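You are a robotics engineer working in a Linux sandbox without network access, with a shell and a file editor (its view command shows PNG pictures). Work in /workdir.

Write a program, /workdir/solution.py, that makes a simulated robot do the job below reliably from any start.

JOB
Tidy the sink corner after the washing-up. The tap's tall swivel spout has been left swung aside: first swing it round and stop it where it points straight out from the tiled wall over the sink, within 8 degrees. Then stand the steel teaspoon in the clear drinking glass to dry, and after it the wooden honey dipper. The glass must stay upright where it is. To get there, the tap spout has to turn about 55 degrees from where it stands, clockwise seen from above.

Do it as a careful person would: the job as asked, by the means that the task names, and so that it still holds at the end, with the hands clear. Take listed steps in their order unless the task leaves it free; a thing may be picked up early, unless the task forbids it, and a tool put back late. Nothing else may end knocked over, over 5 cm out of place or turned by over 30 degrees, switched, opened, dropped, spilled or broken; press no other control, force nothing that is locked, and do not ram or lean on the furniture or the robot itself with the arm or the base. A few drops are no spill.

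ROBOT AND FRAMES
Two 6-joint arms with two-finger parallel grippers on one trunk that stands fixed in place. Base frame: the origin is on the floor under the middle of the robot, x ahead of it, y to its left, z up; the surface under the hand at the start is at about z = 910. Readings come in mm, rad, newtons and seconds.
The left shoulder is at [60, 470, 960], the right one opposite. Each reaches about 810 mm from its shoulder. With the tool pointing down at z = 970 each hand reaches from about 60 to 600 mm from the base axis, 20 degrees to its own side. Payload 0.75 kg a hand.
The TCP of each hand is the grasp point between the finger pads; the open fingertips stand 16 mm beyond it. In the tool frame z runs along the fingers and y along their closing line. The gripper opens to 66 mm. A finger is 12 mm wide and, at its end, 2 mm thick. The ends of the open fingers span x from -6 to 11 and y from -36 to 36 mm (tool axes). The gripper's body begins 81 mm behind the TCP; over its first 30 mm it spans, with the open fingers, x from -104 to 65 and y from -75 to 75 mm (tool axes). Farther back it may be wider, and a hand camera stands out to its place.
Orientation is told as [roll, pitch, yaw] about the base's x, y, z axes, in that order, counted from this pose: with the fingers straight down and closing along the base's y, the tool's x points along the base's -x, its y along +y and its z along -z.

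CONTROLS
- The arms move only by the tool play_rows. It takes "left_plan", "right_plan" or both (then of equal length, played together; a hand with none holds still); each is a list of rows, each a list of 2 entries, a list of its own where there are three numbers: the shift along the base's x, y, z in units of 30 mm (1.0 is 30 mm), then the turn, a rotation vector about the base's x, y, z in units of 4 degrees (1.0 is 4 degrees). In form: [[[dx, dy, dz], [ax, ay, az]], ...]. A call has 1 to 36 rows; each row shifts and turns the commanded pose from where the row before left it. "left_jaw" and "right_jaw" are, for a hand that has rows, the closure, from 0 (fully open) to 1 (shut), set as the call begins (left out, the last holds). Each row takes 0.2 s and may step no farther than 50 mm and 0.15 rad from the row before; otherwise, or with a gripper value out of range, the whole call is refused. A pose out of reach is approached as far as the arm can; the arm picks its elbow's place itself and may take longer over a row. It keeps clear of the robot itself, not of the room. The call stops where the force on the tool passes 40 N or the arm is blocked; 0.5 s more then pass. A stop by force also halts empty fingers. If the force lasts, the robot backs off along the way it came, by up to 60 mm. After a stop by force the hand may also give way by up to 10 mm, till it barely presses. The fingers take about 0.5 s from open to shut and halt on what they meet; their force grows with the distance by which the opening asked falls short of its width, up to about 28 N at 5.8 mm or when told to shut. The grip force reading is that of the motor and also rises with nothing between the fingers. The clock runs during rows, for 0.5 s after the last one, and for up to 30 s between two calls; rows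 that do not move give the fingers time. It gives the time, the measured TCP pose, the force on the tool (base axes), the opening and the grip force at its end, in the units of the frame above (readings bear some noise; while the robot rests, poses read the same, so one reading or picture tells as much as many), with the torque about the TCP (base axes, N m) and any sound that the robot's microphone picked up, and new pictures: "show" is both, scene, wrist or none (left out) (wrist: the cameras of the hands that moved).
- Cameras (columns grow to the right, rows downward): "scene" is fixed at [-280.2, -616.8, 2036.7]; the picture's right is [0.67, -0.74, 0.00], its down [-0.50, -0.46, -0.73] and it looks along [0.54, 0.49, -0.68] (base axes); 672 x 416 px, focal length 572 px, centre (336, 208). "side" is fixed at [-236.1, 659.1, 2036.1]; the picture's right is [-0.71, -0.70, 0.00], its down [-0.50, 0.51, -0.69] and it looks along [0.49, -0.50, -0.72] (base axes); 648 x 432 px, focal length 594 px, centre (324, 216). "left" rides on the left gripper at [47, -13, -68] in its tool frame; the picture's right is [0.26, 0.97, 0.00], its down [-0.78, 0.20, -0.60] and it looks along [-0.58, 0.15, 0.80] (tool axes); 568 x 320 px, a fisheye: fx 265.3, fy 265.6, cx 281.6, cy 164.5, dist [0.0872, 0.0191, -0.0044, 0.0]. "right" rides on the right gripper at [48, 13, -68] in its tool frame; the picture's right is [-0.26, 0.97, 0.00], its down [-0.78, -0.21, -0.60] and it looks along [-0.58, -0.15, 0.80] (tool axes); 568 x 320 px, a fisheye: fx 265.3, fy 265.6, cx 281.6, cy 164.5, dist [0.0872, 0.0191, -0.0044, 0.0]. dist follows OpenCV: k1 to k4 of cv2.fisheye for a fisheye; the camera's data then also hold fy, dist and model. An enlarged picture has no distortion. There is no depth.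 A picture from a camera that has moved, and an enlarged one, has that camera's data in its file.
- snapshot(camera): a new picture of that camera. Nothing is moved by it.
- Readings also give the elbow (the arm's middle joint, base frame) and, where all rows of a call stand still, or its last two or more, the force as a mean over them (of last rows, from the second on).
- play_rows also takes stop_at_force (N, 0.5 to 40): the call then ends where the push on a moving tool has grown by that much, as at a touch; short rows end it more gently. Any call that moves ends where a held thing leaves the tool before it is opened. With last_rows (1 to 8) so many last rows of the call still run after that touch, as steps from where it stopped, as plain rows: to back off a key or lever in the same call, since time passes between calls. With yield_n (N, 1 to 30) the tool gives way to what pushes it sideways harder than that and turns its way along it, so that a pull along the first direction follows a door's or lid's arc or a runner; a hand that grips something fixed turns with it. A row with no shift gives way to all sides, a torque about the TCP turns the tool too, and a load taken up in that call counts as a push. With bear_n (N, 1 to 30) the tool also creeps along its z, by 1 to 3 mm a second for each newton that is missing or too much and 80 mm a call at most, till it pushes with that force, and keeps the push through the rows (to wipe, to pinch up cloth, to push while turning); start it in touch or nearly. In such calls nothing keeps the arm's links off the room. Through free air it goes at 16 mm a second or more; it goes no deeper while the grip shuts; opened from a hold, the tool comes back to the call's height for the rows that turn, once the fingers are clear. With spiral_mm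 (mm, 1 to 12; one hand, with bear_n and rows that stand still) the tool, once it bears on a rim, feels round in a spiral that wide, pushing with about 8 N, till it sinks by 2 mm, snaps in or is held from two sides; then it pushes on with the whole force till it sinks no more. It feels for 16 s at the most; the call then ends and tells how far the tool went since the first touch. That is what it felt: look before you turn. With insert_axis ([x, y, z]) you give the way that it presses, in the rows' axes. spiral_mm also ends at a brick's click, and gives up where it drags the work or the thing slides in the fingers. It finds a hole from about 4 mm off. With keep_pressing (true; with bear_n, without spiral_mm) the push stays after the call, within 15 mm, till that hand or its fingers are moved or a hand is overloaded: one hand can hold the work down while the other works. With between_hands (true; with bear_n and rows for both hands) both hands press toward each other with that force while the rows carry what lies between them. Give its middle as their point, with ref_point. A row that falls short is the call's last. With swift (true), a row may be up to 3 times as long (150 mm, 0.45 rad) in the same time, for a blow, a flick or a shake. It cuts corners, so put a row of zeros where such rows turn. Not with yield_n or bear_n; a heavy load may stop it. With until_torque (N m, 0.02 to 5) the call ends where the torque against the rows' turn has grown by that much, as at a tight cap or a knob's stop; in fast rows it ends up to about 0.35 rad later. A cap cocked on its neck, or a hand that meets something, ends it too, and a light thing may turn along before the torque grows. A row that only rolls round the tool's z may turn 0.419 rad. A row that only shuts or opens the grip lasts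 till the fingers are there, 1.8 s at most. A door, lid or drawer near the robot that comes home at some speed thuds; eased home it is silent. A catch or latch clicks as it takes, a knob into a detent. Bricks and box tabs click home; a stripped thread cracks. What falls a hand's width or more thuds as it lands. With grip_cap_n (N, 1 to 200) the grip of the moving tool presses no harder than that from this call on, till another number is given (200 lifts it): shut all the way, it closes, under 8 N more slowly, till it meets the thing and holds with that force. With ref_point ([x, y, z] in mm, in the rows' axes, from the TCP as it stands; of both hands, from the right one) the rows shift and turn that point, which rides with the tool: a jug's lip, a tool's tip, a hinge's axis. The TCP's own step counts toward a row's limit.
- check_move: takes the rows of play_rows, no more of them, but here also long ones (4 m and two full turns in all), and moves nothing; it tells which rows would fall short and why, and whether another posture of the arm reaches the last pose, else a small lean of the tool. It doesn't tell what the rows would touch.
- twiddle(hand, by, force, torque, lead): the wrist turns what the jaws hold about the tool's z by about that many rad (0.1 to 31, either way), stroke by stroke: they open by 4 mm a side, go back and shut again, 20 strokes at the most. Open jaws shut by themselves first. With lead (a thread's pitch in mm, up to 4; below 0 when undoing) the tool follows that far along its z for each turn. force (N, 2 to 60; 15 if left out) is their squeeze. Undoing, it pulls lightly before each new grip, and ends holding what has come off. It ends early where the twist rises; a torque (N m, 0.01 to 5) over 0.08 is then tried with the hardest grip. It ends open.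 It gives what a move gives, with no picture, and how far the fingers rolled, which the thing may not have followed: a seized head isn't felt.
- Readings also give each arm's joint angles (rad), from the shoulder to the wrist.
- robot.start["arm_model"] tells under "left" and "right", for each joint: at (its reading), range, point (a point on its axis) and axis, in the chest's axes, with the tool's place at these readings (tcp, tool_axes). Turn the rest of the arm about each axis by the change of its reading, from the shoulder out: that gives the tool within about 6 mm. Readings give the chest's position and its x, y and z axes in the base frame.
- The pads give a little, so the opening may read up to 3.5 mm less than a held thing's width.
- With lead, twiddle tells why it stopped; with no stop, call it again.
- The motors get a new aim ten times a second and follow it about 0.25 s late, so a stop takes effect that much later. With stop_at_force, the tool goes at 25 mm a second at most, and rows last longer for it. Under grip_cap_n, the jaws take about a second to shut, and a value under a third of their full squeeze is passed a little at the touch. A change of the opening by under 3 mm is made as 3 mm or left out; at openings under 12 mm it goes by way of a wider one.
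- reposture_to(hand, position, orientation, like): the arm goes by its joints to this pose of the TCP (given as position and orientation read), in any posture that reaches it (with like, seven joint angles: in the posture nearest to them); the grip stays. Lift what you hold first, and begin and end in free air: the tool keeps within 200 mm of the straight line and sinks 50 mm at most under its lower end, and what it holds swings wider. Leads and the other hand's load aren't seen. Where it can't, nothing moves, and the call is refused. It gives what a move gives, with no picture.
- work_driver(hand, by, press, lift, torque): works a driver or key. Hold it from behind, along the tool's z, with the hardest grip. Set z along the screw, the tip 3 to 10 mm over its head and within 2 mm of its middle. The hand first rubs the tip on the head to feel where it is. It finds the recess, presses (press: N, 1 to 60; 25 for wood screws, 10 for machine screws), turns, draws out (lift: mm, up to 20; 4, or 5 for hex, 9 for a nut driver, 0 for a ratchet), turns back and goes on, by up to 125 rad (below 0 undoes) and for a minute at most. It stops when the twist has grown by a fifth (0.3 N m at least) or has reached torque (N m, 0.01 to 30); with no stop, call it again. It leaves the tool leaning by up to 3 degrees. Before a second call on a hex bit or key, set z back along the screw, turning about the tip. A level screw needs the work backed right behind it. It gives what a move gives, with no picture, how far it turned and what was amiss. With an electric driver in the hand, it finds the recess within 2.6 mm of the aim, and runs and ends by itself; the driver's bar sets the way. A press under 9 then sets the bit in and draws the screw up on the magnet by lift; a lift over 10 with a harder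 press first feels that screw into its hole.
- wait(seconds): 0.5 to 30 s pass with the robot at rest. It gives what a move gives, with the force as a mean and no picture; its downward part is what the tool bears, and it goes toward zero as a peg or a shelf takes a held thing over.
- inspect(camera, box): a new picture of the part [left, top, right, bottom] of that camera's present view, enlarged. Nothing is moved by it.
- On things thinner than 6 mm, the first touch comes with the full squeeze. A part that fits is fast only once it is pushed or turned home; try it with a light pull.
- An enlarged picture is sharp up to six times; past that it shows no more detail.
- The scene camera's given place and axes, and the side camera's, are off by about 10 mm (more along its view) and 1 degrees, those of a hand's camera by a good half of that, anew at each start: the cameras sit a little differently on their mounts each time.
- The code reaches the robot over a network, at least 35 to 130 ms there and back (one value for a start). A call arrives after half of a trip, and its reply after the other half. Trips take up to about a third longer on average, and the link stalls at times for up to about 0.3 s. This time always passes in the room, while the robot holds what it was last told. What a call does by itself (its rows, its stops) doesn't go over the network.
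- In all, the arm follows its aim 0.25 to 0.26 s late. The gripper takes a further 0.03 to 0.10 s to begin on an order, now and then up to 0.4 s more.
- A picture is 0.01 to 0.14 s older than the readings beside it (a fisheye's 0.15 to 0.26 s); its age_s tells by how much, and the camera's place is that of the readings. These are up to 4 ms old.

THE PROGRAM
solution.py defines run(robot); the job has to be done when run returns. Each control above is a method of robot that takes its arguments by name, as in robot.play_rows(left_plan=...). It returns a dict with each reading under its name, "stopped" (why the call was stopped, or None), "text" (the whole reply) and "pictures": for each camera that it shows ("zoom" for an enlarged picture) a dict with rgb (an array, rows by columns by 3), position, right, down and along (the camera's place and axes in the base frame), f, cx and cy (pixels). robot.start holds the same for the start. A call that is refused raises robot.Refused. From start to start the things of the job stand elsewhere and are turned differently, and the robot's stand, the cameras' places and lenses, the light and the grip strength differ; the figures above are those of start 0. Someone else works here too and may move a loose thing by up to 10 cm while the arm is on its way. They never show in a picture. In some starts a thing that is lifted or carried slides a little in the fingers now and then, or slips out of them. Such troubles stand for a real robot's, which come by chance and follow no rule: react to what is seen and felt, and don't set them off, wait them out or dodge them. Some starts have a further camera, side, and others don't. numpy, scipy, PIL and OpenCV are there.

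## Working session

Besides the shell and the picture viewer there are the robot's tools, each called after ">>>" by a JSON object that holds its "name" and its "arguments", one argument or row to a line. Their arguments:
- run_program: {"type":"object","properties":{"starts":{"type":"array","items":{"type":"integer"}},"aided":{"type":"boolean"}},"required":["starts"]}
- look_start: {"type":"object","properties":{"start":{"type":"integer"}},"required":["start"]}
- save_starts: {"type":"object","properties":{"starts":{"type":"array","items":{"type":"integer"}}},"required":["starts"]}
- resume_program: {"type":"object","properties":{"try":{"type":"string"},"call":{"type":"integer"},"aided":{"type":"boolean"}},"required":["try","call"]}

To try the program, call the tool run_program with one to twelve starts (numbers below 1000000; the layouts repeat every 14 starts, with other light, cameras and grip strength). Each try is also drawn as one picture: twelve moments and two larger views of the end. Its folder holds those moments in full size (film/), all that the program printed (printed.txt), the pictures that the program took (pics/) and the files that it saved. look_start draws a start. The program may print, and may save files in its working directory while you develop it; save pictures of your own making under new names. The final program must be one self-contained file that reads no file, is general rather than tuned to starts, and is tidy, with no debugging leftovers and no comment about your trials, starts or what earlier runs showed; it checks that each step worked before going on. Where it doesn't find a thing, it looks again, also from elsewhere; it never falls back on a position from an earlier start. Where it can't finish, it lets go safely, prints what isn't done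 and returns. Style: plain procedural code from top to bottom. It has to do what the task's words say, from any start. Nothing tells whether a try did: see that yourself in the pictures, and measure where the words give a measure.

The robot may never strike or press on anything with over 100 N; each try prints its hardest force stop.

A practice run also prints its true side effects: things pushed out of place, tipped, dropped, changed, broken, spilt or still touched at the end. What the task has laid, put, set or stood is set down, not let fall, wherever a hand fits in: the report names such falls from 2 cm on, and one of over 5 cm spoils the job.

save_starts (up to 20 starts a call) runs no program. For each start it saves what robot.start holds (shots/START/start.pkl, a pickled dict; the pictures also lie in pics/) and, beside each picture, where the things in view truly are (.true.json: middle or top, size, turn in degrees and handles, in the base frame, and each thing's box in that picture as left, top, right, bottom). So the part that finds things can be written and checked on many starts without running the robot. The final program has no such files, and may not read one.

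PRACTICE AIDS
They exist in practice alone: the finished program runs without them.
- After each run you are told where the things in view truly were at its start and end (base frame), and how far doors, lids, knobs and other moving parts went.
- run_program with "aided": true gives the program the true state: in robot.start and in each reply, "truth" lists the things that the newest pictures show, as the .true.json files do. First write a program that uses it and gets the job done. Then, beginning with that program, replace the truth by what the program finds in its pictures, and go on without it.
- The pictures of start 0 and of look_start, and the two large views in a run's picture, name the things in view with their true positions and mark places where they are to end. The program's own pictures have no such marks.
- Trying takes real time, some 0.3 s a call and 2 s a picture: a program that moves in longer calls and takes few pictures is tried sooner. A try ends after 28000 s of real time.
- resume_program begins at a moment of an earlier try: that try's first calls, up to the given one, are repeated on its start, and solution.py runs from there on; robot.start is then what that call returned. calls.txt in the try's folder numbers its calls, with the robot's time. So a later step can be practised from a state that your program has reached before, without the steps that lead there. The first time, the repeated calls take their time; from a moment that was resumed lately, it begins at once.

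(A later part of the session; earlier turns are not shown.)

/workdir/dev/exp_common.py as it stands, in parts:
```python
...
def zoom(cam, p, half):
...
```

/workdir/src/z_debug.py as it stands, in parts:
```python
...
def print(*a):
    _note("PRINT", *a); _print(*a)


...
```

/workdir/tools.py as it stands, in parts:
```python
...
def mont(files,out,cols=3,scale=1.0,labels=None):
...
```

>>> {"name": "run_program", "arguments": {
  "starts": [1022,1023,1024,1025,1026,1027,1028]
}}

```text
start 1022: the program ran to its end; ended at 302 s after 300 calls; force stops 0; side effects: none; picture: runs/030_start1022/film.png
truly, at the start (base frame, mm): tap spout middle [733.0, 231.0, 1182.0], turned to 55.0 degrees (shut 0.0, open 60.0); teaspoon middle [283.0, -112.0, 917.0], turned -109.0 degrees; tumbler middle [438.0, -77.0, 956.0], turned -24.0 degrees; honey dipper middle [435.0, -266.0, 922.0], turned -173.0 degrees; mini oven temperature dial middle [411.0, 733.0, 1102.0], turned to 0.0 degrees (shut 0.0, open 270.0); tea towel middle [488.0, -423.0, 913.0], its own corners [[313.0, -321.0, 911.0], [316.0, -326.0, 913.0], [322.0, -324.0, 914.0], [327.0, -324.0, 916.0]], 27% lying open; mini oven timer dial middle [411.0, 733.0, 1004.0], turned to 0.0 degrees (shut 0.0, open 270.0)
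truly, at the end (base frame, mm): tap spout middle [700.0, 298.0, 1182.0], turned to -2.0 degrees (shut 0.0, open 60.0); teaspoon middle [444.0, -64.0, 978.0], turned -127.0 degrees; tumbler middle [439.0, -77.0, 956.0], turned -25.0 degrees; honey dipper middle [458.0, -58.0, 990.0], turned -105.0 degrees; mini oven temperature dial middle [411.0, 733.0, 1102.0], turned to 0.0 degrees (shut 0.0, open 270.0); tea towel middle [488.0, -423.0, 913.0], its own corners [[313.0, -321.0, 911.0], [316.0, -326.0, 913.0], [322.0, -324.0, 914.0], [327.0, -324.0, 916.0]], 27% lying open; mini oven timer dial middle [411.0, 733.0, 1004.0], turned to 0.0 degrees (shut 0.0, open 270.0)
truly, parts that move: tap spout turns from 0 (shut) to 60 (open) degrees: 55 at the start, -2 to 55 on the way, -2 at the end; mini oven temperature dial turns from 0 (shut) to 270 (open) degrees: 0 at the start, 0 to 0 on the way, 0 at the end; mini oven timer dial turns from 0 (shut) to 270 (open) degrees: 0 at the start, 0 to 0 on the way, 0 at the end; tap lever turns from 0 (shut) to 40 (open) degrees: 0 at the start, 0 to 0 on the way, 0 at the end; washing-up liquid pump slides from 0 (shut) to 13 (open) mm: -0 at the start, -0 to -0 on the way, -0 at the end
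Trying again: the teaspoon is not under the fingers
Done.

start 1023: the program ran to its end; ended at 294 s after 304 calls; force stops 0; side effects: none; picture: runs/030_start1023/film.png
truly, at the start (base frame, mm): tap spout middle [733.0, 281.0, 1182.0], turned to 55.0 degrees (shut 0.0, open 60.0); teaspoon middle [264.0, 28.0, 917.0], turned -81.0 degrees; tumbler middle [358.0, 22.0, 956.0], turned 50.0 degrees; honey dipper middle [368.0, -120.0, 922.0], turned -158.0 degrees; tea towel middle [488.0, -373.0, 913.0], its own corners [[313.0, -271.0, 911.0], [316.0, -276.0, 913.0], [322.0, -274.0, 914.0], [327.0, -274.0, 916.0]], 27% lying open; mini oven temperature dial middle [411.0, 784.0, 1102.0], turned to 0.0 degrees (shut 0.0, open 270.0); mini oven timer dial middle [411.0, 784.0, 1004.0], turned to 0.0 degrees (shut 0.0, open 270.0)
truly, at the end (base frame, mm): tap spout middle [700.0, 346.0, 1182.0], turned to -0.9 degrees (shut 0.0, open 60.0); teaspoon middle [368.0, 14.0, 977.0], turned 141.0 degrees; tumbler middle [358.0, 22.0, 956.0], turned 50.0 degrees; honey dipper middle [382.0, 33.0, 990.0], turned -161.0 degrees; tea towel middle [488.0, -373.0, 913.0], its own corners [[313.0, -271.0, 911.0], [316.0, -276.0, 913.0], [322.0, -274.0, 914.0], [327.0, -274.0, 916.0]], 27% lying open; mini oven temperature dial middle [411.0, 784.0, 1102.0], turned to 0.0 degrees (shut 0.0, open 270.0); mini oven timer dial middle [411.0, 784.0, 1004.0], turned to 0.0 degrees (shut 0.0, open 270.0)
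truly, parts that move: tap spout turns from 0 (shut) to 60 (open) degrees: 55 at the start, -0.9 to 55 on the way, -0.9 at the end; mini oven temperature dial turns from 0 (shut) to 270 (open) degrees: 0 at the start, 0 to 0 on the way, 0 at the end; mini oven timer dial turns from 0 (shut) to 270 (open) degrees: 0 at the start, 0 to 0 on the way, 0 at the end; tap lever turns from 0 (shut) to 40 (open) degrees: 0 at the start, 0 to 0 on the way, 0 at the end; washing-up liquid pump slides from 0 (shut) to 13 (open) mm: -0 at the start, -0 to -0 on the way, -0 at the end
Trying again: the left hand lost what it held
Done.

start 1024: the program ran to its end; ended at 265 s after 303 calls; force stops 0; side effects: none; picture: runs/030_start1024/film.png
truly, at the start (base frame, mm): tap spout middle [733.0, 281.0, 1182.0], turned to 55.0 degrees (shut 0.0, open 60.0); teaspoon middle [269.0, -125.0, 917.0], turned 54.0 degrees; tumbler middle [271.0, 40.0, 956.0], turned 125.0 degrees; honey dipper middle [428.0, -113.0, 922.0], turned -87.0 degrees; tea towel middle [488.0, -373.0, 913.0], its own corners [[313.0, -271.0, 911.0], [316.0, -276.0, 913.0], [322.0, -274.0, 914.0], [327.0, -274.0, 916.0]], 27% lying open; mini oven timer dial middle [411.0, 784.0, 1004.0], turned to 0.0 degrees (shut 0.0, open 270.0)
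truly, at the end (base frame, mm): tap spout middle [700.0, 348.0, 1182.0], turned to -2.0 degrees (shut 0.0, open 60.0); teaspoon middle [283.0, 49.0, 978.0], turned -117.0 degrees; tumbler middle [271.0, 40.0, 956.0], turned 125.0 degrees; honey dipper middle [267.0, 30.0, 981.0], turned 76.0 degrees; tea towel middle [488.0, -373.0, 913.0], its own corners [[313.0, -271.0, 911.0], [316.0, -276.0, 913.0], [322.0, -274.0, 914.0], [327.0, -274.0, 916.0]], 27% lying open; mini oven temperature dial middle [411.0, 784.0, 1102.0], turned to 0.0 degrees (shut 0.0, open 270.0); mini oven timer dial middle [411.0, 784.0, 1004.0], turned to 0.0 degrees (shut 0.0, open 270.0)
truly, parts that move: tap spout turns from 0 (shut) to 60 (open) degrees: 55 at the start, -2 to 55 on the way, -2 at the end; mini oven timer dial turns from 0 (shut) to 270 (open) degrees: 0 at the start, 0 to 0 on the way, 0 at the end; tap lever turns from 0 (shut) to 40 (open) degrees: 0 at the start, 0 to 0 on the way, 0 at the end; washing-up liquid pump slides from 0 (shut) to 13 (open) mm: -0 at the start, -0 to -0 on the way, -0 at the end; sink unit cupboard door turns from 0 (shut) to 94 (open) degrees: 0 at the start, 0 to 0 on the way, 0 at the end; mini oven temperature dial turns from 0 (shut) to 270 (open) degrees: 0 at the start, 0 to 0 on the way, 0 at the end
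Done.

start 1025: the program ran to its end; ended at 300 s after 320 calls; force stops 0; side effects: none; picture: runs/030_start1025/film.png
truly, at the start (base frame, mm): tap spout middle [733.0, 281.0, 1182.0], turned to 55.0 degrees (shut 0.0, open 60.0); teaspoon middle [349.0, -45.0, 917.0], turned 60.0 degrees; tumbler middle [537.0, 11.0, 956.0], turned 170.0 degrees; honey dipper middle [469.0, -142.0, 922.0], turned -53.0 degrees; tea towel middle [488.0, -373.0, 913.0], its own corners [[313.0, -271.0, 911.0], [316.0, -276.0, 913.0], [322.0, -274.0, 914.0], [327.0, -274.0, 916.0]], 27% lying open; mini oven temperature dial middle [411.0, 784.0, 1102.0], turned to 0.0 degrees (shut 0.0, open 270.0); mini oven timer dial middle [411.0, 784.0, 1004.0], turned to 0.0 degrees (shut 0.0, open 270.0)
truly, at the end (base frame, mm): tap spout middle [700.0, 350.0, 1182.0], turned to -3.6 degrees (shut 0.0, open 60.0); teaspoon middle [543.0, 0.0, 977.0], turned 105.0 degrees; tumbler middle [537.0, 11.0, 956.0], turned 170.0 degrees; honey dipper middle [535.0, -18.0, 989.0], turned 121.0 degrees; tea towel middle [488.0, -373.0, 913.0], its own corners [[313.0, -271.0, 911.0], [316.0, -276.0, 913.0], [322.0, -274.0, 914.0], [327.0, -274.0, 916.0]], 27% lying open; mini oven temperature dial middle [411.0, 784.0, 1102.0], turned to 0.0 degrees (shut 0.0, open 270.0); mini oven timer dial middle [411.0, 784.0, 1004.0], turned to 0.0 degrees (shut 0.0, open 270.0)
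truly, parts that move: tap spout turns from 0 (shut) to 60 (open) degrees: 55 at the start, -3.6 to 55.1 on the way, -3.6 at the end; mini oven temperature dial turns from 0 (shut) to 270 (open) degrees: 0 at the start, 0 to 0 on the way, 0 at the end; mini oven timer dial turns from 0 (shut) to 270 (open) degrees: 0 at the start, 0 to 0 on the way, 0 at the end; tap lever turns from 0 (shut) to 40 (open) degrees: 0 at the start, 0 to 0 on the way, 0 at the end; washing-up liquid pump slides from 0 (shut) to 13 (open) mm: -0 at the start, -0 to -0 on the way, -0 at the end
Done.

start 1026: the program ran to its end; ended at 309 s after 324 calls; force stops 0; side effects: none; picture: runs/030_start1026/film.png
truly, at the start (base frame, mm): tap spout middle [733.0, 281.0, 1182.0], turned to 55.0 degrees (shut 0.0, open 60.0); teaspoon middle [433.0, -148.0, 917.0], turned 12.0 degrees; tumbler middle [590.0, 12.0, 956.0], turned -42.0 degrees; honey dipper middle [632.0, -191.0, 922.0], turned -22.0 degrees; tea towel middle [488.0, -373.0, 913.0], its own corners [[313.0, -271.0, 911.0], [316.0, -276.0, 913.0], [322.0, -274.0, 914.0], [327.0, -274.0, 916.0]], 27% lying open; mini oven temperature dial middle [411.0, 784.0, 1102.0], turned to 0.0 degrees (shut 0.0, open 270.0); mini oven timer dial middle [411.0, 784.0, 1004.0], turned to 0.0 degrees (shut 0.0, open 270.0)
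truly, at the end (base frame, mm): tap spout middle [700.0, 346.0, 1182.0], turned to -0.4 degrees (shut 0.0, open 60.0); teaspoon middle [580.0, 19.0, 977.0], turned -26.0 degrees; tumbler middle [590.0, 12.0, 956.0], turned -42.0 degrees; honey dipper middle [560.0, 16.0, 987.0], turned -31.0 degrees; tea towel middle [488.0, -373.0, 913.0], its own corners [[313.0, -271.0, 911.0], [316.0, -276.0, 913.0], [322.0, -274.0, 914.0], [327.0, -274.0, 916.0]], 27% lying open; mini oven temperature dial middle [411.0, 784.0, 1102.0], turned to 0.0 degrees (shut 0.0, open 270.0); mini oven timer dial middle [411.0, 784.0, 1004.0], turned to 0.0 degrees (shut 0.0, open 270.0)
truly, parts that move: tap spout turns from 0 (shut) to 60 (open) degrees: 55 at the start, -4.7 to 55 on the way, -0.4 at the end; mini oven temperature dial turns from 0 (shut) to 270 (open) degrees: 0 at the start, 0 to 0 on the way, 0 at the end; mini oven timer dial turns from 0 (shut) to 270 (open) degrees: 0 at the start, 0 to 0 on the way, 0 at the end; tap lever turns from 0 (shut) to 40 (open) degrees: 0 at the start, 0 to 0 on the way, 0 at the end; washing-up liquid pump slides from 0 (shut) to 13 (open) mm: -0 at the start, -0 to -0 on the way, -0 at the end
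Done.

start 1027: the program ran to its end; ended at 286 s after 306 calls; force stops 1, the hardest at 40 N; side effects: none; picture: runs/030_start1027/film.png
truly, at the start (base frame, mm): tap spout middle [733.0, 281.0, 1182.0], turned to 55.0 degrees (shut 0.0, open 60.0); teaspoon middle [307.0, -153.0, 917.0], turned -40.0 degrees; tumbler middle [548.0, -1.0, 956.0], turned -61.0 degrees; honey dipper middle [512.0, -223.0, 922.0], turned 176.0 degrees; tea towel middle [488.0, -373.0, 913.0], its own corners [[313.0, -271.0, 911.0], [316.0, -276.0, 913.0], [322.0, -274.0, 914.0], [327.0, -274.0, 916.0]], 27% lying open
truly, at the end (base frame, mm): tap spout middle [700.0, 346.0, 1182.0], turned to -0.6 degrees (shut 0.0, open 60.0); teaspoon middle [556.0, -12.0, 977.0], turned 121.0 degrees; tumbler middle [548.0, -1.0, 956.0], turned -61.0 degrees; honey dipper middle [520.0, -9.0, 989.0], turned -6.0 degrees; tea towel middle [488.0, -373.0, 913.0], its own corners [[313.0, -271.0, 911.0], [316.0, -276.0, 913.0], [322.0, -274.0, 914.0], [327.0, -274.0, 916.0]], 27% lying open
truly, parts that move: tap spout turns from 0 (shut) to 60 (open) degrees: 55 at the start, -0.6 to 55 on the way, -0.6 at the end; tap lever turns from 0 (shut) to 40 (open) degrees: 0 at the start, 0 to 0 on the way, 0 at the end; washing-up liquid pump slides from 0 (shut) to 13 (open) mm: -0 at the start, -0 to -0 on the way, -0 at the end; sink unit cupboard door turns from 0 (shut) to 94 (open) degrees: 0 at the start, 0 to 0 on the way, 0 at the end
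Trying again: the teaspoon is not where it was seen
Done.

start 1028: the program ran to its end; ended at 297 s after 330 calls; force stops 0; side effects: none; picture: runs/030_start1028/film.png
truly, at the start (base frame, mm): tap spout middle [733.0, 281.0, 1182.0], turned to 55.0 degrees (shut 0.0, open 60.0); teaspoon middle [314.0, -37.0, 917.0], turned -123.0 degrees; tumbler middle [569.0, 3.0, 956.0], turned -81.0 degrees; honey dipper middle [474.0, -196.0, 922.0], turned 6.0 degrees; tea towel middle [488.0, -373.0, 913.0], its own corners [[313.0, -271.0, 911.0], [316.0, -276.0, 913.0], [322.0, -274.0, 914.0], [327.0, -274.0, 916.0]], 27% lying open; mini oven timer dial middle [411.0, 784.0, 1004.0], turned to 0.0 degrees (shut 0.0, open 270.0)
truly, at the end (base frame, mm): tap spout middle [700.0, 342.0, 1182.0], turned to 2.0 degrees (shut 0.0, open 60.0); teaspoon middle [558.0, -6.0, 978.0], turned 15.0 degrees; tumbler middle [570.0, 3.0, 956.0], turned -81.0 degrees; honey dipper middle [540.0, -1.0, 987.0], turned 27.0 degrees; tea towel middle [488.0, -373.0, 913.0], its own corners [[313.0, -271.0, 911.0], [316.0, -276.0, 913.0], [322.0, -274.0, 914.0], [327.0, -274.0, 916.0]], 27% lying open; mini oven timer dial middle [411.0, 784.0, 1004.0], turned to 0.0 degrees (shut 0.0, open 270.0)
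truly, parts that move: tap spout turns from 0 (shut) to 60 (open) degrees: 55 at the start, 2 to 55 on the way, 2 at the end; mini oven timer dial turns from 0 (shut) to 270 (open) degrees: 0 at the start, 0 to 0 on the way, 0 at the end; tap lever turns from 0 (shut) to 40 (open) degrees: 0 at the start, 0 to 0 on the way, 0 at the end; washing-up liquid pump slides from 0 (shut) to 13 (open) mm: -0 at the start, -0 to -0 on the way, -0 at the end; sink unit cupboard door turns from 0 (shut) to 94 (open) degrees: 0 at the start, 0 to 0 on the way, 0 at the end
Done.
```

```bash
cd /workdir && grep -v -E "^[0-9]+ [0-9.]+ s (play_rows|inspect)$" runs/030_start1027/calls.txt | head; ls runs/030_start1024/film; python - <<'EOF'
import sys,glob,cv2,json,numpy as np; sys.path[:0]=['/workdir']
import tools
ims=[]
for run in ('030_start1024','030_start1023'):
    fs=sorted(glob.glob(f'/workdir/runs/{run}/pics/*zoom.png'))
    for f in fs[-4:]:
        im=cv2.imread(f)[...,::-1]; h,w=im.shape[:2]; s=330/max(h,w); im=cv2.resize(im,None,fx=s,fy=s,interpolation=cv2.INTER_AREA)
        ims.append(np.pad(im,((0,330-im.shape[0]),(0,330-im.shape[1]),(0,0))))
tools.mont(ims,'pics/m.png',4,1)
EOF
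```

```text
00_0s.png
01_24s.png
02_44s.png
03_62s.png
04_82s.png
05_100s.png
06_111s.png
07_131s.png
08_164s.png
09_199s.png
10_226s.png
11_265s.png
```

View /workdir/runs/030_start1024/film.png

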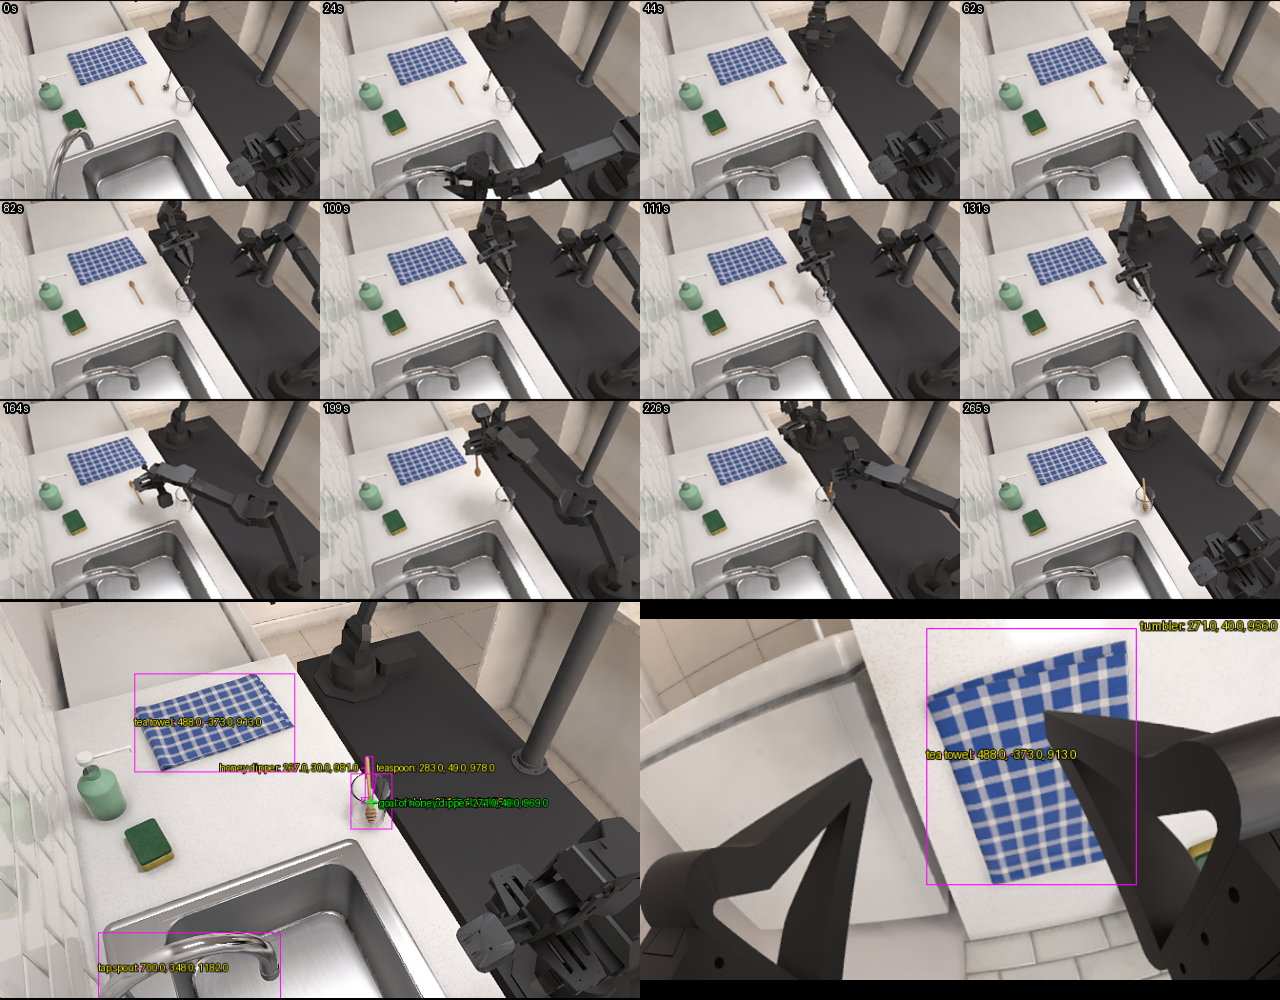

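>>> {"name": "run_program", "arguments": {
  "starts": [1029,1030,1031,1032,1033,1034,1035]
}}

```text
start 1029: the program ran to its end; ended at 367 s after 344 calls; force stops 0; side effects: none; picture: runs/031_start1029/film.png
truly, at the start (base frame, mm): tap spout middle [733.0, 281.0, 1182.0], turned to 55.0 degrees (shut 0.0, open 60.0); teaspoon middle [402.0, -160.0, 917.0], turned 145.0 degrees; tumbler middle [414.0, -29.0, 956.0], turned -38.0 degrees; honey dipper middle [593.0, -228.0, 922.0], turned -174.0 degrees; tea towel middle [488.0, -373.0, 913.0], its own corners [[313.0, -271.0, 911.0], [316.0, -276.0, 913.0], [322.0, -274.0, 914.0], [327.0, -274.0, 916.0]], 27% lying open; mini oven temperature dial middle [411.0, 784.0, 1102.0], turned to 0.0 degrees (shut 0.0, open 270.0); mini oven timer dial middle [411.0, 784.0, 1004.0], turned to 0.0 degrees (shut 0.0, open 270.0)
truly, at the end (base frame, mm): tap spout middle [700.0, 344.0, 1182.0], turned to 0.5 degrees (shut 0.0, open 60.0); teaspoon middle [426.0, -24.0, 977.0], turned -161.0 degrees; tumbler middle [414.0, -29.0, 956.0], turned -38.0 degrees; honey dipper middle [440.0, -38.0, 991.0], turned -176.0 degrees; tea towel middle [488.0, -373.0, 913.0], its own corners [[313.0, -271.0, 911.0], [316.0, -276.0, 913.0], [322.0, -274.0, 914.0], [327.0, -274.0, 916.0]], 27% lying open; mini oven temperature dial middle [411.0, 784.0, 1102.0], turned to 0.0 degrees (shut 0.0, open 270.0); mini oven timer dial middle [411.0, 784.0, 1004.0], turned to 0.0 degrees (shut 0.0, open 270.0)
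truly, parts that move: tap spout turns from 0 (shut) to 60 (open) degrees: 55 at the start, 0.5 to 55.3 on the way, 0.5 at the end; mini oven temperature dial turns from 0 (shut) to 270 (open) degrees: 0 at the start, 0 to 0 on the way, 0 at the end; mini oven timer dial turns from 0 (shut) to 270 (open) degrees: 0 at the start, 0 to 0 on the way, 0 at the end; tap lever turns from 0 (shut) to 40 (open) degrees: 0 at the start, 0 to 0 on the way, 0 at the end; washing-up liquid pump slides from 0 (shut) to 13 (open) mm: -0 at the start, -0 to -0 on the way, -0 at the end; sink unit cupboard door turns from 0 (shut) to 94 (open) degrees: 0 at the start, 0 to 0 on the way, 0 at the end
Done.

start 1030: the program ran to its end; ended at 244 s after 280 calls; force stops 0; side effects: none; picture: runs/031_start1030/film.png
truly, at the start (base frame, mm): tap spout middle [733.0, 231.0, 1182.0], turned to 55.0 degrees (shut 0.0, open 60.0); teaspoon middle [294.0, -25.0, 917.0], turned 6.0 degrees; tumbler middle [455.0, -24.0, 956.0], turned 44.0 degrees; honey dipper middle [399.0, -233.0, 922.0], turned 50.0 degrees; mini oven temperature dial middle [411.0, 733.0, 1102.0], turned to 0.0 degrees (shut 0.0, open 270.0); tea towel middle [488.0, -423.0, 913.0], its own corners [[313.0, -321.0, 911.0], [316.0, -326.0, 913.0], [322.0, -324.0, 914.0], [327.0, -324.0, 916.0]], 27% lying open; mini oven timer dial middle [411.0, 733.0, 1004.0], turned to 0.0 degrees (shut 0.0, open 270.0)
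truly, at the end (base frame, mm): tap spout middle [700.0, 296.0, 1182.0], turned to -1.0 degrees (shut 0.0, open 60.0); teaspoon middle [460.0, -12.0, 977.0], turned -124.0 degrees; tumbler middle [455.0, -24.0, 956.0], turned 44.0 degrees; honey dipper middle [474.0, -6.0, 989.0], turned -102.0 degrees; mini oven temperature dial middle [411.0, 733.0, 1102.0], turned to 0.0 degrees (shut 0.0, open 270.0); tea towel middle [488.0, -423.0, 913.0], its own corners [[313.0, -321.0, 911.0], [316.0, -326.0, 913.0], [322.0, -324.0, 914.0], [327.0, -324.0, 916.0]], 27% lying open; mini oven timer dial middle [411.0, 733.0, 1004.0], turned to 0.0 degrees (shut 0.0, open 270.0)
truly, parts that move: tap spout turns from 0 (shut) to 60 (open) degrees: 55 at the start, -1 to 55.5 on the way, -1 at the end; mini oven temperature dial turns from 0 (shut) to 270 (open) degrees: 0 at the start, 0 to 0 on the way, 0 at the end; mini oven timer dial turns from 0 (shut) to 270 (open) degrees: 0 at the start, 0 to 0 on the way, 0 at the end; tap lever turns from 0 (shut) to 40 (open) degrees: 0 at the start, 0 to 0 on the way, 0 at the end; washing-up liquid pump slides from 0 (shut) to 13 (open) mm: -0 at the start, -0 to -0 on the way, -0 at the end; sink unit cupboard door turns from 0 (shut) to 94 (open) degrees: 0 at the start, 0 to 0 on the way, 0 at the end
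Done.

start 1031: the program ran to its end; ended at 315 s after 326 calls; force stops 0; side effects: none; picture: runs/031_start1031/film.png
truly, at the start (base frame, mm): tap spout middle [733.0, 281.0, 1182.0], turned to 55.0 degrees (shut 0.0, open 60.0); teaspoon middle [312.0, -31.0, 917.0], turned -163.0 degrees; tumbler middle [503.0, -9.0, 956.0], turned -1.0 degrees; honey dipper middle [395.0, -106.0, 922.0], turned -10.0 degrees; tea towel middle [488.0, -373.0, 913.0], its own corners [[313.0, -271.0, 911.0], [316.0, -276.0, 913.0], [322.0, -274.0, 914.0], [327.0, -274.0, 916.0]], 27% lying open; mini oven temperature dial middle [411.0, 784.0, 1102.0], turned to 0.0 degrees (shut 0.0, open 270.0); mini oven timer dial middle [411.0, 784.0, 1004.0], turned to 0.0 degrees (shut 0.0, open 270.0)
truly, at the end (base frame, mm): tap spout middle [700.0, 342.0, 1182.0], turned to 2.0 degrees (shut 0.0, open 60.0); teaspoon middle [516.0, -4.0, 978.0], turned -178.0 degrees; tumbler middle [503.0, -9.0, 956.0], turned -1.0 degrees; honey dipper middle [523.0, -27.0, 990.0], turned 140.0 degrees; tea towel middle [488.0, -373.0, 913.0], its own corners [[313.0, -271.0, 911.0], [316.0, -276.0, 913.0], [322.0, -274.0, 914.0], [327.0, -274.0, 916.0]], 27% lying open; mini oven temperature dial middle [411.0, 784.0, 1102.0], turned to 0.0 degrees (shut 0.0, open 270.0); mini oven timer dial middle [411.0, 784.0, 1004.0], turned to 0.0 degrees (shut 0.0, open 270.0)
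truly, parts that move: tap spout turns from 0 (shut) to 60 (open) degrees: 55 at the start, -5.4 to 55 on the way, 2 at the end; mini oven temperature dial turns from 0 (shut) to 270 (open) degrees: 0 at the start, 0 to 0 on the way, 0 at the end; mini oven timer dial turns from 0 (shut) to 270 (open) degrees: 0 at the start, 0 to 0 on the way, 0 at the end; tap lever turns from 0 (shut) to 40 (open) degrees: 0 at the start, 0 to 0 on the way, 0 at the end; washing-up liquid pump slides from 0 (shut) to 13 (open) mm: -0 at the start, -0 to -0 on the way, -0 at the end
Done.

start 1032: the program ran to its end; ended at 344 s after 355 calls; force stops 0; side effects: none; picture: runs/031_start1032/film.png
truly, at the start (base frame, mm): tap spout middle [733.0, 281.0, 1182.0], turned to 55.0 degrees (shut 0.0, open 60.0); teaspoon middle [282.0, -126.0, 917.0], turned 4.0 degrees; tumbler middle [484.0, -88.0, 956.0], turned 82.0 degrees; honey dipper middle [452.0, -167.0, 922.0], turned 173.0 degrees; tea towel middle [488.0, -373.0, 913.0], its own corners [[313.0, -271.0, 911.0], [316.0, -276.0, 913.0], [322.0, -274.0, 914.0], [327.0, -274.0, 916.0]], 27% lying open; mini oven timer dial middle [411.0, 784.0, 1004.0], turned to 0.0 degrees (shut 0.0, open 270.0)
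truly, at the end (base frame, mm): tap spout middle [700.0, 342.0, 1182.0], turned to 2.1 degrees (shut 0.0, open 60.0); teaspoon middle [496.0, -86.0, 977.0], turned -167.0 degrees; tumbler middle [484.0, -88.0, 956.0], turned 82.0 degrees; honey dipper middle [505.0, -73.0, 989.0], turned 173.0 degrees; tea towel middle [488.0, -373.0, 913.0], its own corners [[313.0, -271.0, 911.0], [316.0, -276.0, 913.0], [322.0, -274.0, 914.0], [327.0, -274.0, 916.0]], 27% lying open; mini oven timer dial middle [411.0, 784.0, 1004.0], turned to 0.0 degrees (shut 0.0, open 270.0)
truly, parts that move: tap spout turns from 0 (shut) to 60 (open) degrees: 55 at the start, 2.1 to 55 on the way, 2.1 at the end; mini oven timer dial turns from 0 (shut) to 270 (open) degrees: 0 at the start, 0 to 0 on the way, 0 at the end; tap lever turns from 0 (shut) to 40 (open) degrees: 0 at the start, 0 to 0 on the way, 0 at the end; washing-up liquid pump slides from 0 (shut) to 13 (open) mm: -0 at the start, -0 to -0 on the way, -0 at the end; sink unit cupboard door turns from 0 (shut) to 94 (open) degrees: 0 at the start, 0 to 0 on the way, 0 at the end
Done.

start 1033: the program ran to its end; ended at 335 s after 336 calls; force stops 0; side effects: none; picture: runs/031_start1033/film.png
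truly, at the start (base frame, mm): tap spout middle [733.0, 281.0, 1182.0], turned to 55.0 degrees (shut 0.0, open 60.0); teaspoon middle [369.0, -137.0, 917.0], turned -169.0 degrees; tumbler middle [352.0, 31.0, 956.0], turned 19.0 degrees; honey dipper middle [521.0, -162.0, 922.0], turned -134.0 degrees; tea towel middle [488.0, -373.0, 913.0], its own corners [[313.0, -271.0, 911.0], [316.0, -276.0, 913.0], [322.0, -274.0, 914.0], [327.0, -274.0, 916.0]], 27% lying open; mini oven temperature dial middle [411.0, 784.0, 1102.0], turned to 0.0 degrees (shut 0.0, open 270.0); mini oven timer dial middle [411.0, 784.0, 1004.0], turned to 0.0 degrees (shut 0.0, open 270.0)
truly, at the end (base frame, mm): tap spout middle [700.0, 348.0, 1182.0], turned to -1.9 degrees (shut 0.0, open 60.0); teaspoon middle [364.0, 34.0, 977.0], turned -166.0 degrees; tumbler middle [352.0, 31.0, 956.0], turned 19.0 degrees; honey dipper middle [373.0, 44.0, 989.0], turned 175.0 degrees; tea towel middle [488.0, -373.0, 913.0], its own corners [[313.0, -271.0, 911.0], [316.0, -276.0, 913.0], [322.0, -274.0, 914.0], [327.0, -274.0, 916.0]], 27% lying open; mini oven temperature dial middle [411.0, 784.0, 1102.0], turned to 0.0 degrees (shut 0.0, open 270.0); mini oven timer dial middle [411.0, 784.0, 1004.0], turned to 0.0 degrees (shut 0.0, open 270.0)
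truly, parts that move: tap spout turns from 0 (shut) to 60 (open) degrees: 55 at the start, -1.9 to 55 on the way, -1.9 at the end; mini oven temperature dial turns from 0 (shut) to 270 (open) degrees: 0 at the start, 0 to 0 on the way, 0 at the end; mini oven timer dial turns from 0 (shut) to 270 (open) degrees: 0 at the start, 0 to 0 on the way, 0 at the end; tap lever turns from 0 (shut) to 40 (open) degrees: 0 at the start, 0 to 0 on the way, 0 at the end; washing-up liquid pump slides from 0 (shut) to 13 (open) mm: -0 at the start, -0 to -0 on the way, -0 at the end; sink unit cupboard door turns from 0 (shut) to 94 (open) degrees: 0 at the start, 0 to 0 on the way, 0 at the end
Done.

start 1034: the program ran to its end; ended at 389 s after 399 calls; force stops 0; side effects: none; picture: runs/031_start1034/film.png
truly, at the start (base frame, mm): tap spout middle [733.0, 281.0, 1182.0], turned to 55.0 degrees (shut 0.0, open 60.0); teaspoon middle [362.0, -90.0, 917.0], turned -177.0 degrees; tumbler middle [507.0, 24.0, 956.0], turned 116.0 degrees; honey dipper middle [548.0, -193.0, 922.0], turned 38.0 degrees; tea towel middle [488.0, -373.0, 913.0], its own corners [[313.0, -271.0, 911.0], [316.0, -276.0, 913.0], [322.0, -274.0, 914.0], [327.0, -274.0, 916.0]], 27% lying open; mini oven temperature dial middle [411.0, 784.0, 1102.0], turned to 0.0 degrees (shut 0.0, open 270.0); mini oven timer dial middle [411.0, 784.0, 1004.0], turned to 0.0 degrees (shut 0.0, open 270.0)
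truly, at the end (base frame, mm): tap spout middle [700.0, 349.0, 1182.0], turned to -3.1 degrees (shut 0.0, open 60.0); teaspoon middle [523.0, 22.0, 977.0], turned -176.0 degrees; tumbler middle [510.0, 22.0, 956.0], turned 115.0 degrees; honey dipper middle [530.0, -3.0, 990.0], turned 109.0 degrees; tea towel middle [488.0, -373.0, 913.0], its own corners [[313.0, -271.0, 911.0], [316.0, -276.0, 913.0], [322.0, -274.0, 914.0], [327.0, -274.0, 916.0]], 27% lying open; mini oven temperature dial middle [411.0, 784.0, 1102.0], turned to 0.0 degrees (shut 0.0, open 270.0); mini oven timer dial middle [411.0, 784.0, 1004.0], turned to 0.0 degrees (shut 0.0, open 270.0)
truly, parts that move: tap spout turns from 0 (shut) to 60 (open) degrees: 55 at the start, -3.1 to 55 on the way, -3.1 at the end; mini oven temperature dial turns from 0 (shut) to 270 (open) degrees: 0 at the start, 0 to 0 on the way, 0 at the end; mini oven timer dial turns from 0 (shut) to 270 (open) degrees: 0 at the start, 0 to 0 on the way, 0 at the end; tap lever turns from 0 (shut) to 40 (open) degrees: 0 at the start, 0 to 0 on the way, 0 at the end; washing-up liquid pump slides from 0 (shut) to 13 (open) mm: -0 at the start, -0 to -0 on the way, -0 at the end
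Trying again: the teaspoon is not under the fingers
Trying again: the teaspoon is not where it was seen
Done.

start 1035: the program ran to its end; ended at 265 s after 291 calls; force stops 0; side effects: none; picture: runs/031_start1035/film.png
truly, at the start (base frame, mm): tap spout middle [733.0, 331.0, 1182.0], turned to 55.0 degrees (shut 0.0, open 60.0); teaspoon middle [292.0, -1.0, 917.0], turned -129.0 degrees; tumbler middle [586.0, 61.0, 956.0], turned -44.0 degrees; honey dipper middle [508.0, -103.0, 922.0], turned 108.0 degrees; tea towel middle [488.0, -323.0, 913.0], its own corners [[313.0, -221.0, 911.0], [316.0, -226.0, 913.0], [322.0, -224.0, 914.0], [327.0, -224.0, 916.0]], 27% lying open; mini oven temperature dial middle [411.0, 833.0, 1102.0], turned to 0.0 degrees (shut 0.0, open 270.0); mini oven timer dial middle [411.0, 833.0, 1004.0], turned to 0.0 degrees (shut 0.0, open 270.0)
truly, at the end (base frame, mm): tap spout middle [700.0, 397.0, 1182.0], turned to -1.5 degrees (shut 0.0, open 60.0); teaspoon middle [596.0, 70.0, 978.0], turned -160.0 degrees; tumbler middle [586.0, 61.0, 956.0], turned -44.0 degrees; honey dipper middle [572.0, 41.0, 981.0], turned 29.0 degrees; tea towel middle [488.0, -323.0, 913.0], its own corners [[313.0, -221.0, 911.0], [316.0, -226.0, 913.0], [322.0, -224.0, 914.0], [327.0, -224.0, 916.0]], 27% lying open; mini oven temperature dial middle [411.0, 833.0, 1102.0], turned to 0.0 degrees (shut 0.0, open 270.0); mini oven timer dial middle [411.0, 833.0, 1004.0], turned to 0.0 degrees (shut 0.0, open 270.0)
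truly, parts that move: tap spout turns from 0 (shut) to 60 (open) degrees: 55 at the start, -1.5 to 55.3 on the way, -1.5 at the end; mini oven temperature dial turns from 0 (shut) to 270 (open) degrees: 0 at the start, 0 to 0 on the way, 0 at the end; mini oven timer dial turns from 0 (shut) to 270 (open) degrees: 0 at the start, 0 to 0 on the way, 0 at the end; tap lever turns from 0 (shut) to 40 (open) degrees: 0 at the start, 0 to 0 on the way, 0 at the end; washing-up liquid pump slides from 0 (shut) to 13 (open) mm: -0 at the start, -0 to -0 on the way, -0 at the end
Done.
```

```bash
cd /workdir && md5sum solution.py && wc -l solution.py && python3 -m py_compile solution.py && echo compiled && grep -nE "open\(|imwrite|imread|truth|pickle|\.save|json" solution.py; ls -d runs/030_* runs/031_*; ls runs/$(ls runs | grep '^031_' | head -1) runs/$(ls runs | grep '^031_' | head -1)/film
```

```text
1e6d5444d6496a109634a23dc4d57eb5  solution.py
1437 solution.py
compiled
runs/030_start1022
runs/030_start1023
runs/030_start1024
runs/030_start1025
runs/030_start1026
runs/030_start1027
runs/030_start1028
runs/031_start1029
runs/031_start1030
runs/031_start1031
runs/031_start1032
runs/031_start1033
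runs/031_start1034
runs/031_start1035
runs/031_start1029:
calls.txt
film
film.png
pics
printed.txt
solution.py

runs/031_start1029/film:
00_0s.png
01_19s.png
02_49s.png
03_66s.png
04_83s.png
05_109s.png
06_131s.png
07_179s.png
08_210s.png
09_256s.png
10_316s.png
11_367s.png
```

```bash
cd /workdir && python3 - <<'E'
import glob
from PIL import Image, ImageDraw
fs=[sorted(glob.glob(d+'/film/11_*.png'))[0] for d in sorted(glob.glob('runs/030_*')+glob.glob('runs/031_*'))]
print(Image.open(fs[0]).size)
for k in range(2):
    sub=fs[k*7:(k+1)*7]
    ims=[Image.open(f).convert('RGB') for f in sub]
    w,h=ims[0].size
    M=Image.new('RGB',(w*3,h*3),'white')
    for i,(im,f) in enumerate(zip(ims,sub)):
        ImageDraw.Draw(im).text((5,5),f.split('/')[1],fill='red')
        M.paste(im.resize((w,h)),((i%3)*w,(i//3)*h))
    M.save(f'/tmp/end_montage_{k}.png')
E
for d in runs/030_* runs/031_*; do cmp -s $d/solution.py solution.py && echo "$d same: $(tail -n 2 $d/printed.txt | tr '\n' '|' | cut -c1-200)"; done
```

```text
(640, 400)
runs/030_start1022 same: Trying again: the teaspoon is not under the fingers|Done.|
runs/030_start1023 same: Trying again: the left hand lost what it held|Done.|
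runs/030_start1024 same: Done.|
runs/030_start1025 same: Done.|
runs/030_start1026 same: Done.|
runs/030_start1027 same: Trying again: the teaspoon is not where it was seen|Done.|
runs/030_start1028 same: Done.|
runs/031_start1029 same: Done.|
runs/031_start1030 same: Done.|
runs/031_start1031 same: Done.|
runs/031_start1032 same: Done.|
runs/031_start1033 same: Done.|
runs/031_start1034 same: Trying again: the teaspoon is not where it was seen|Done.|
runs/031_start1035 same: Done.|
```

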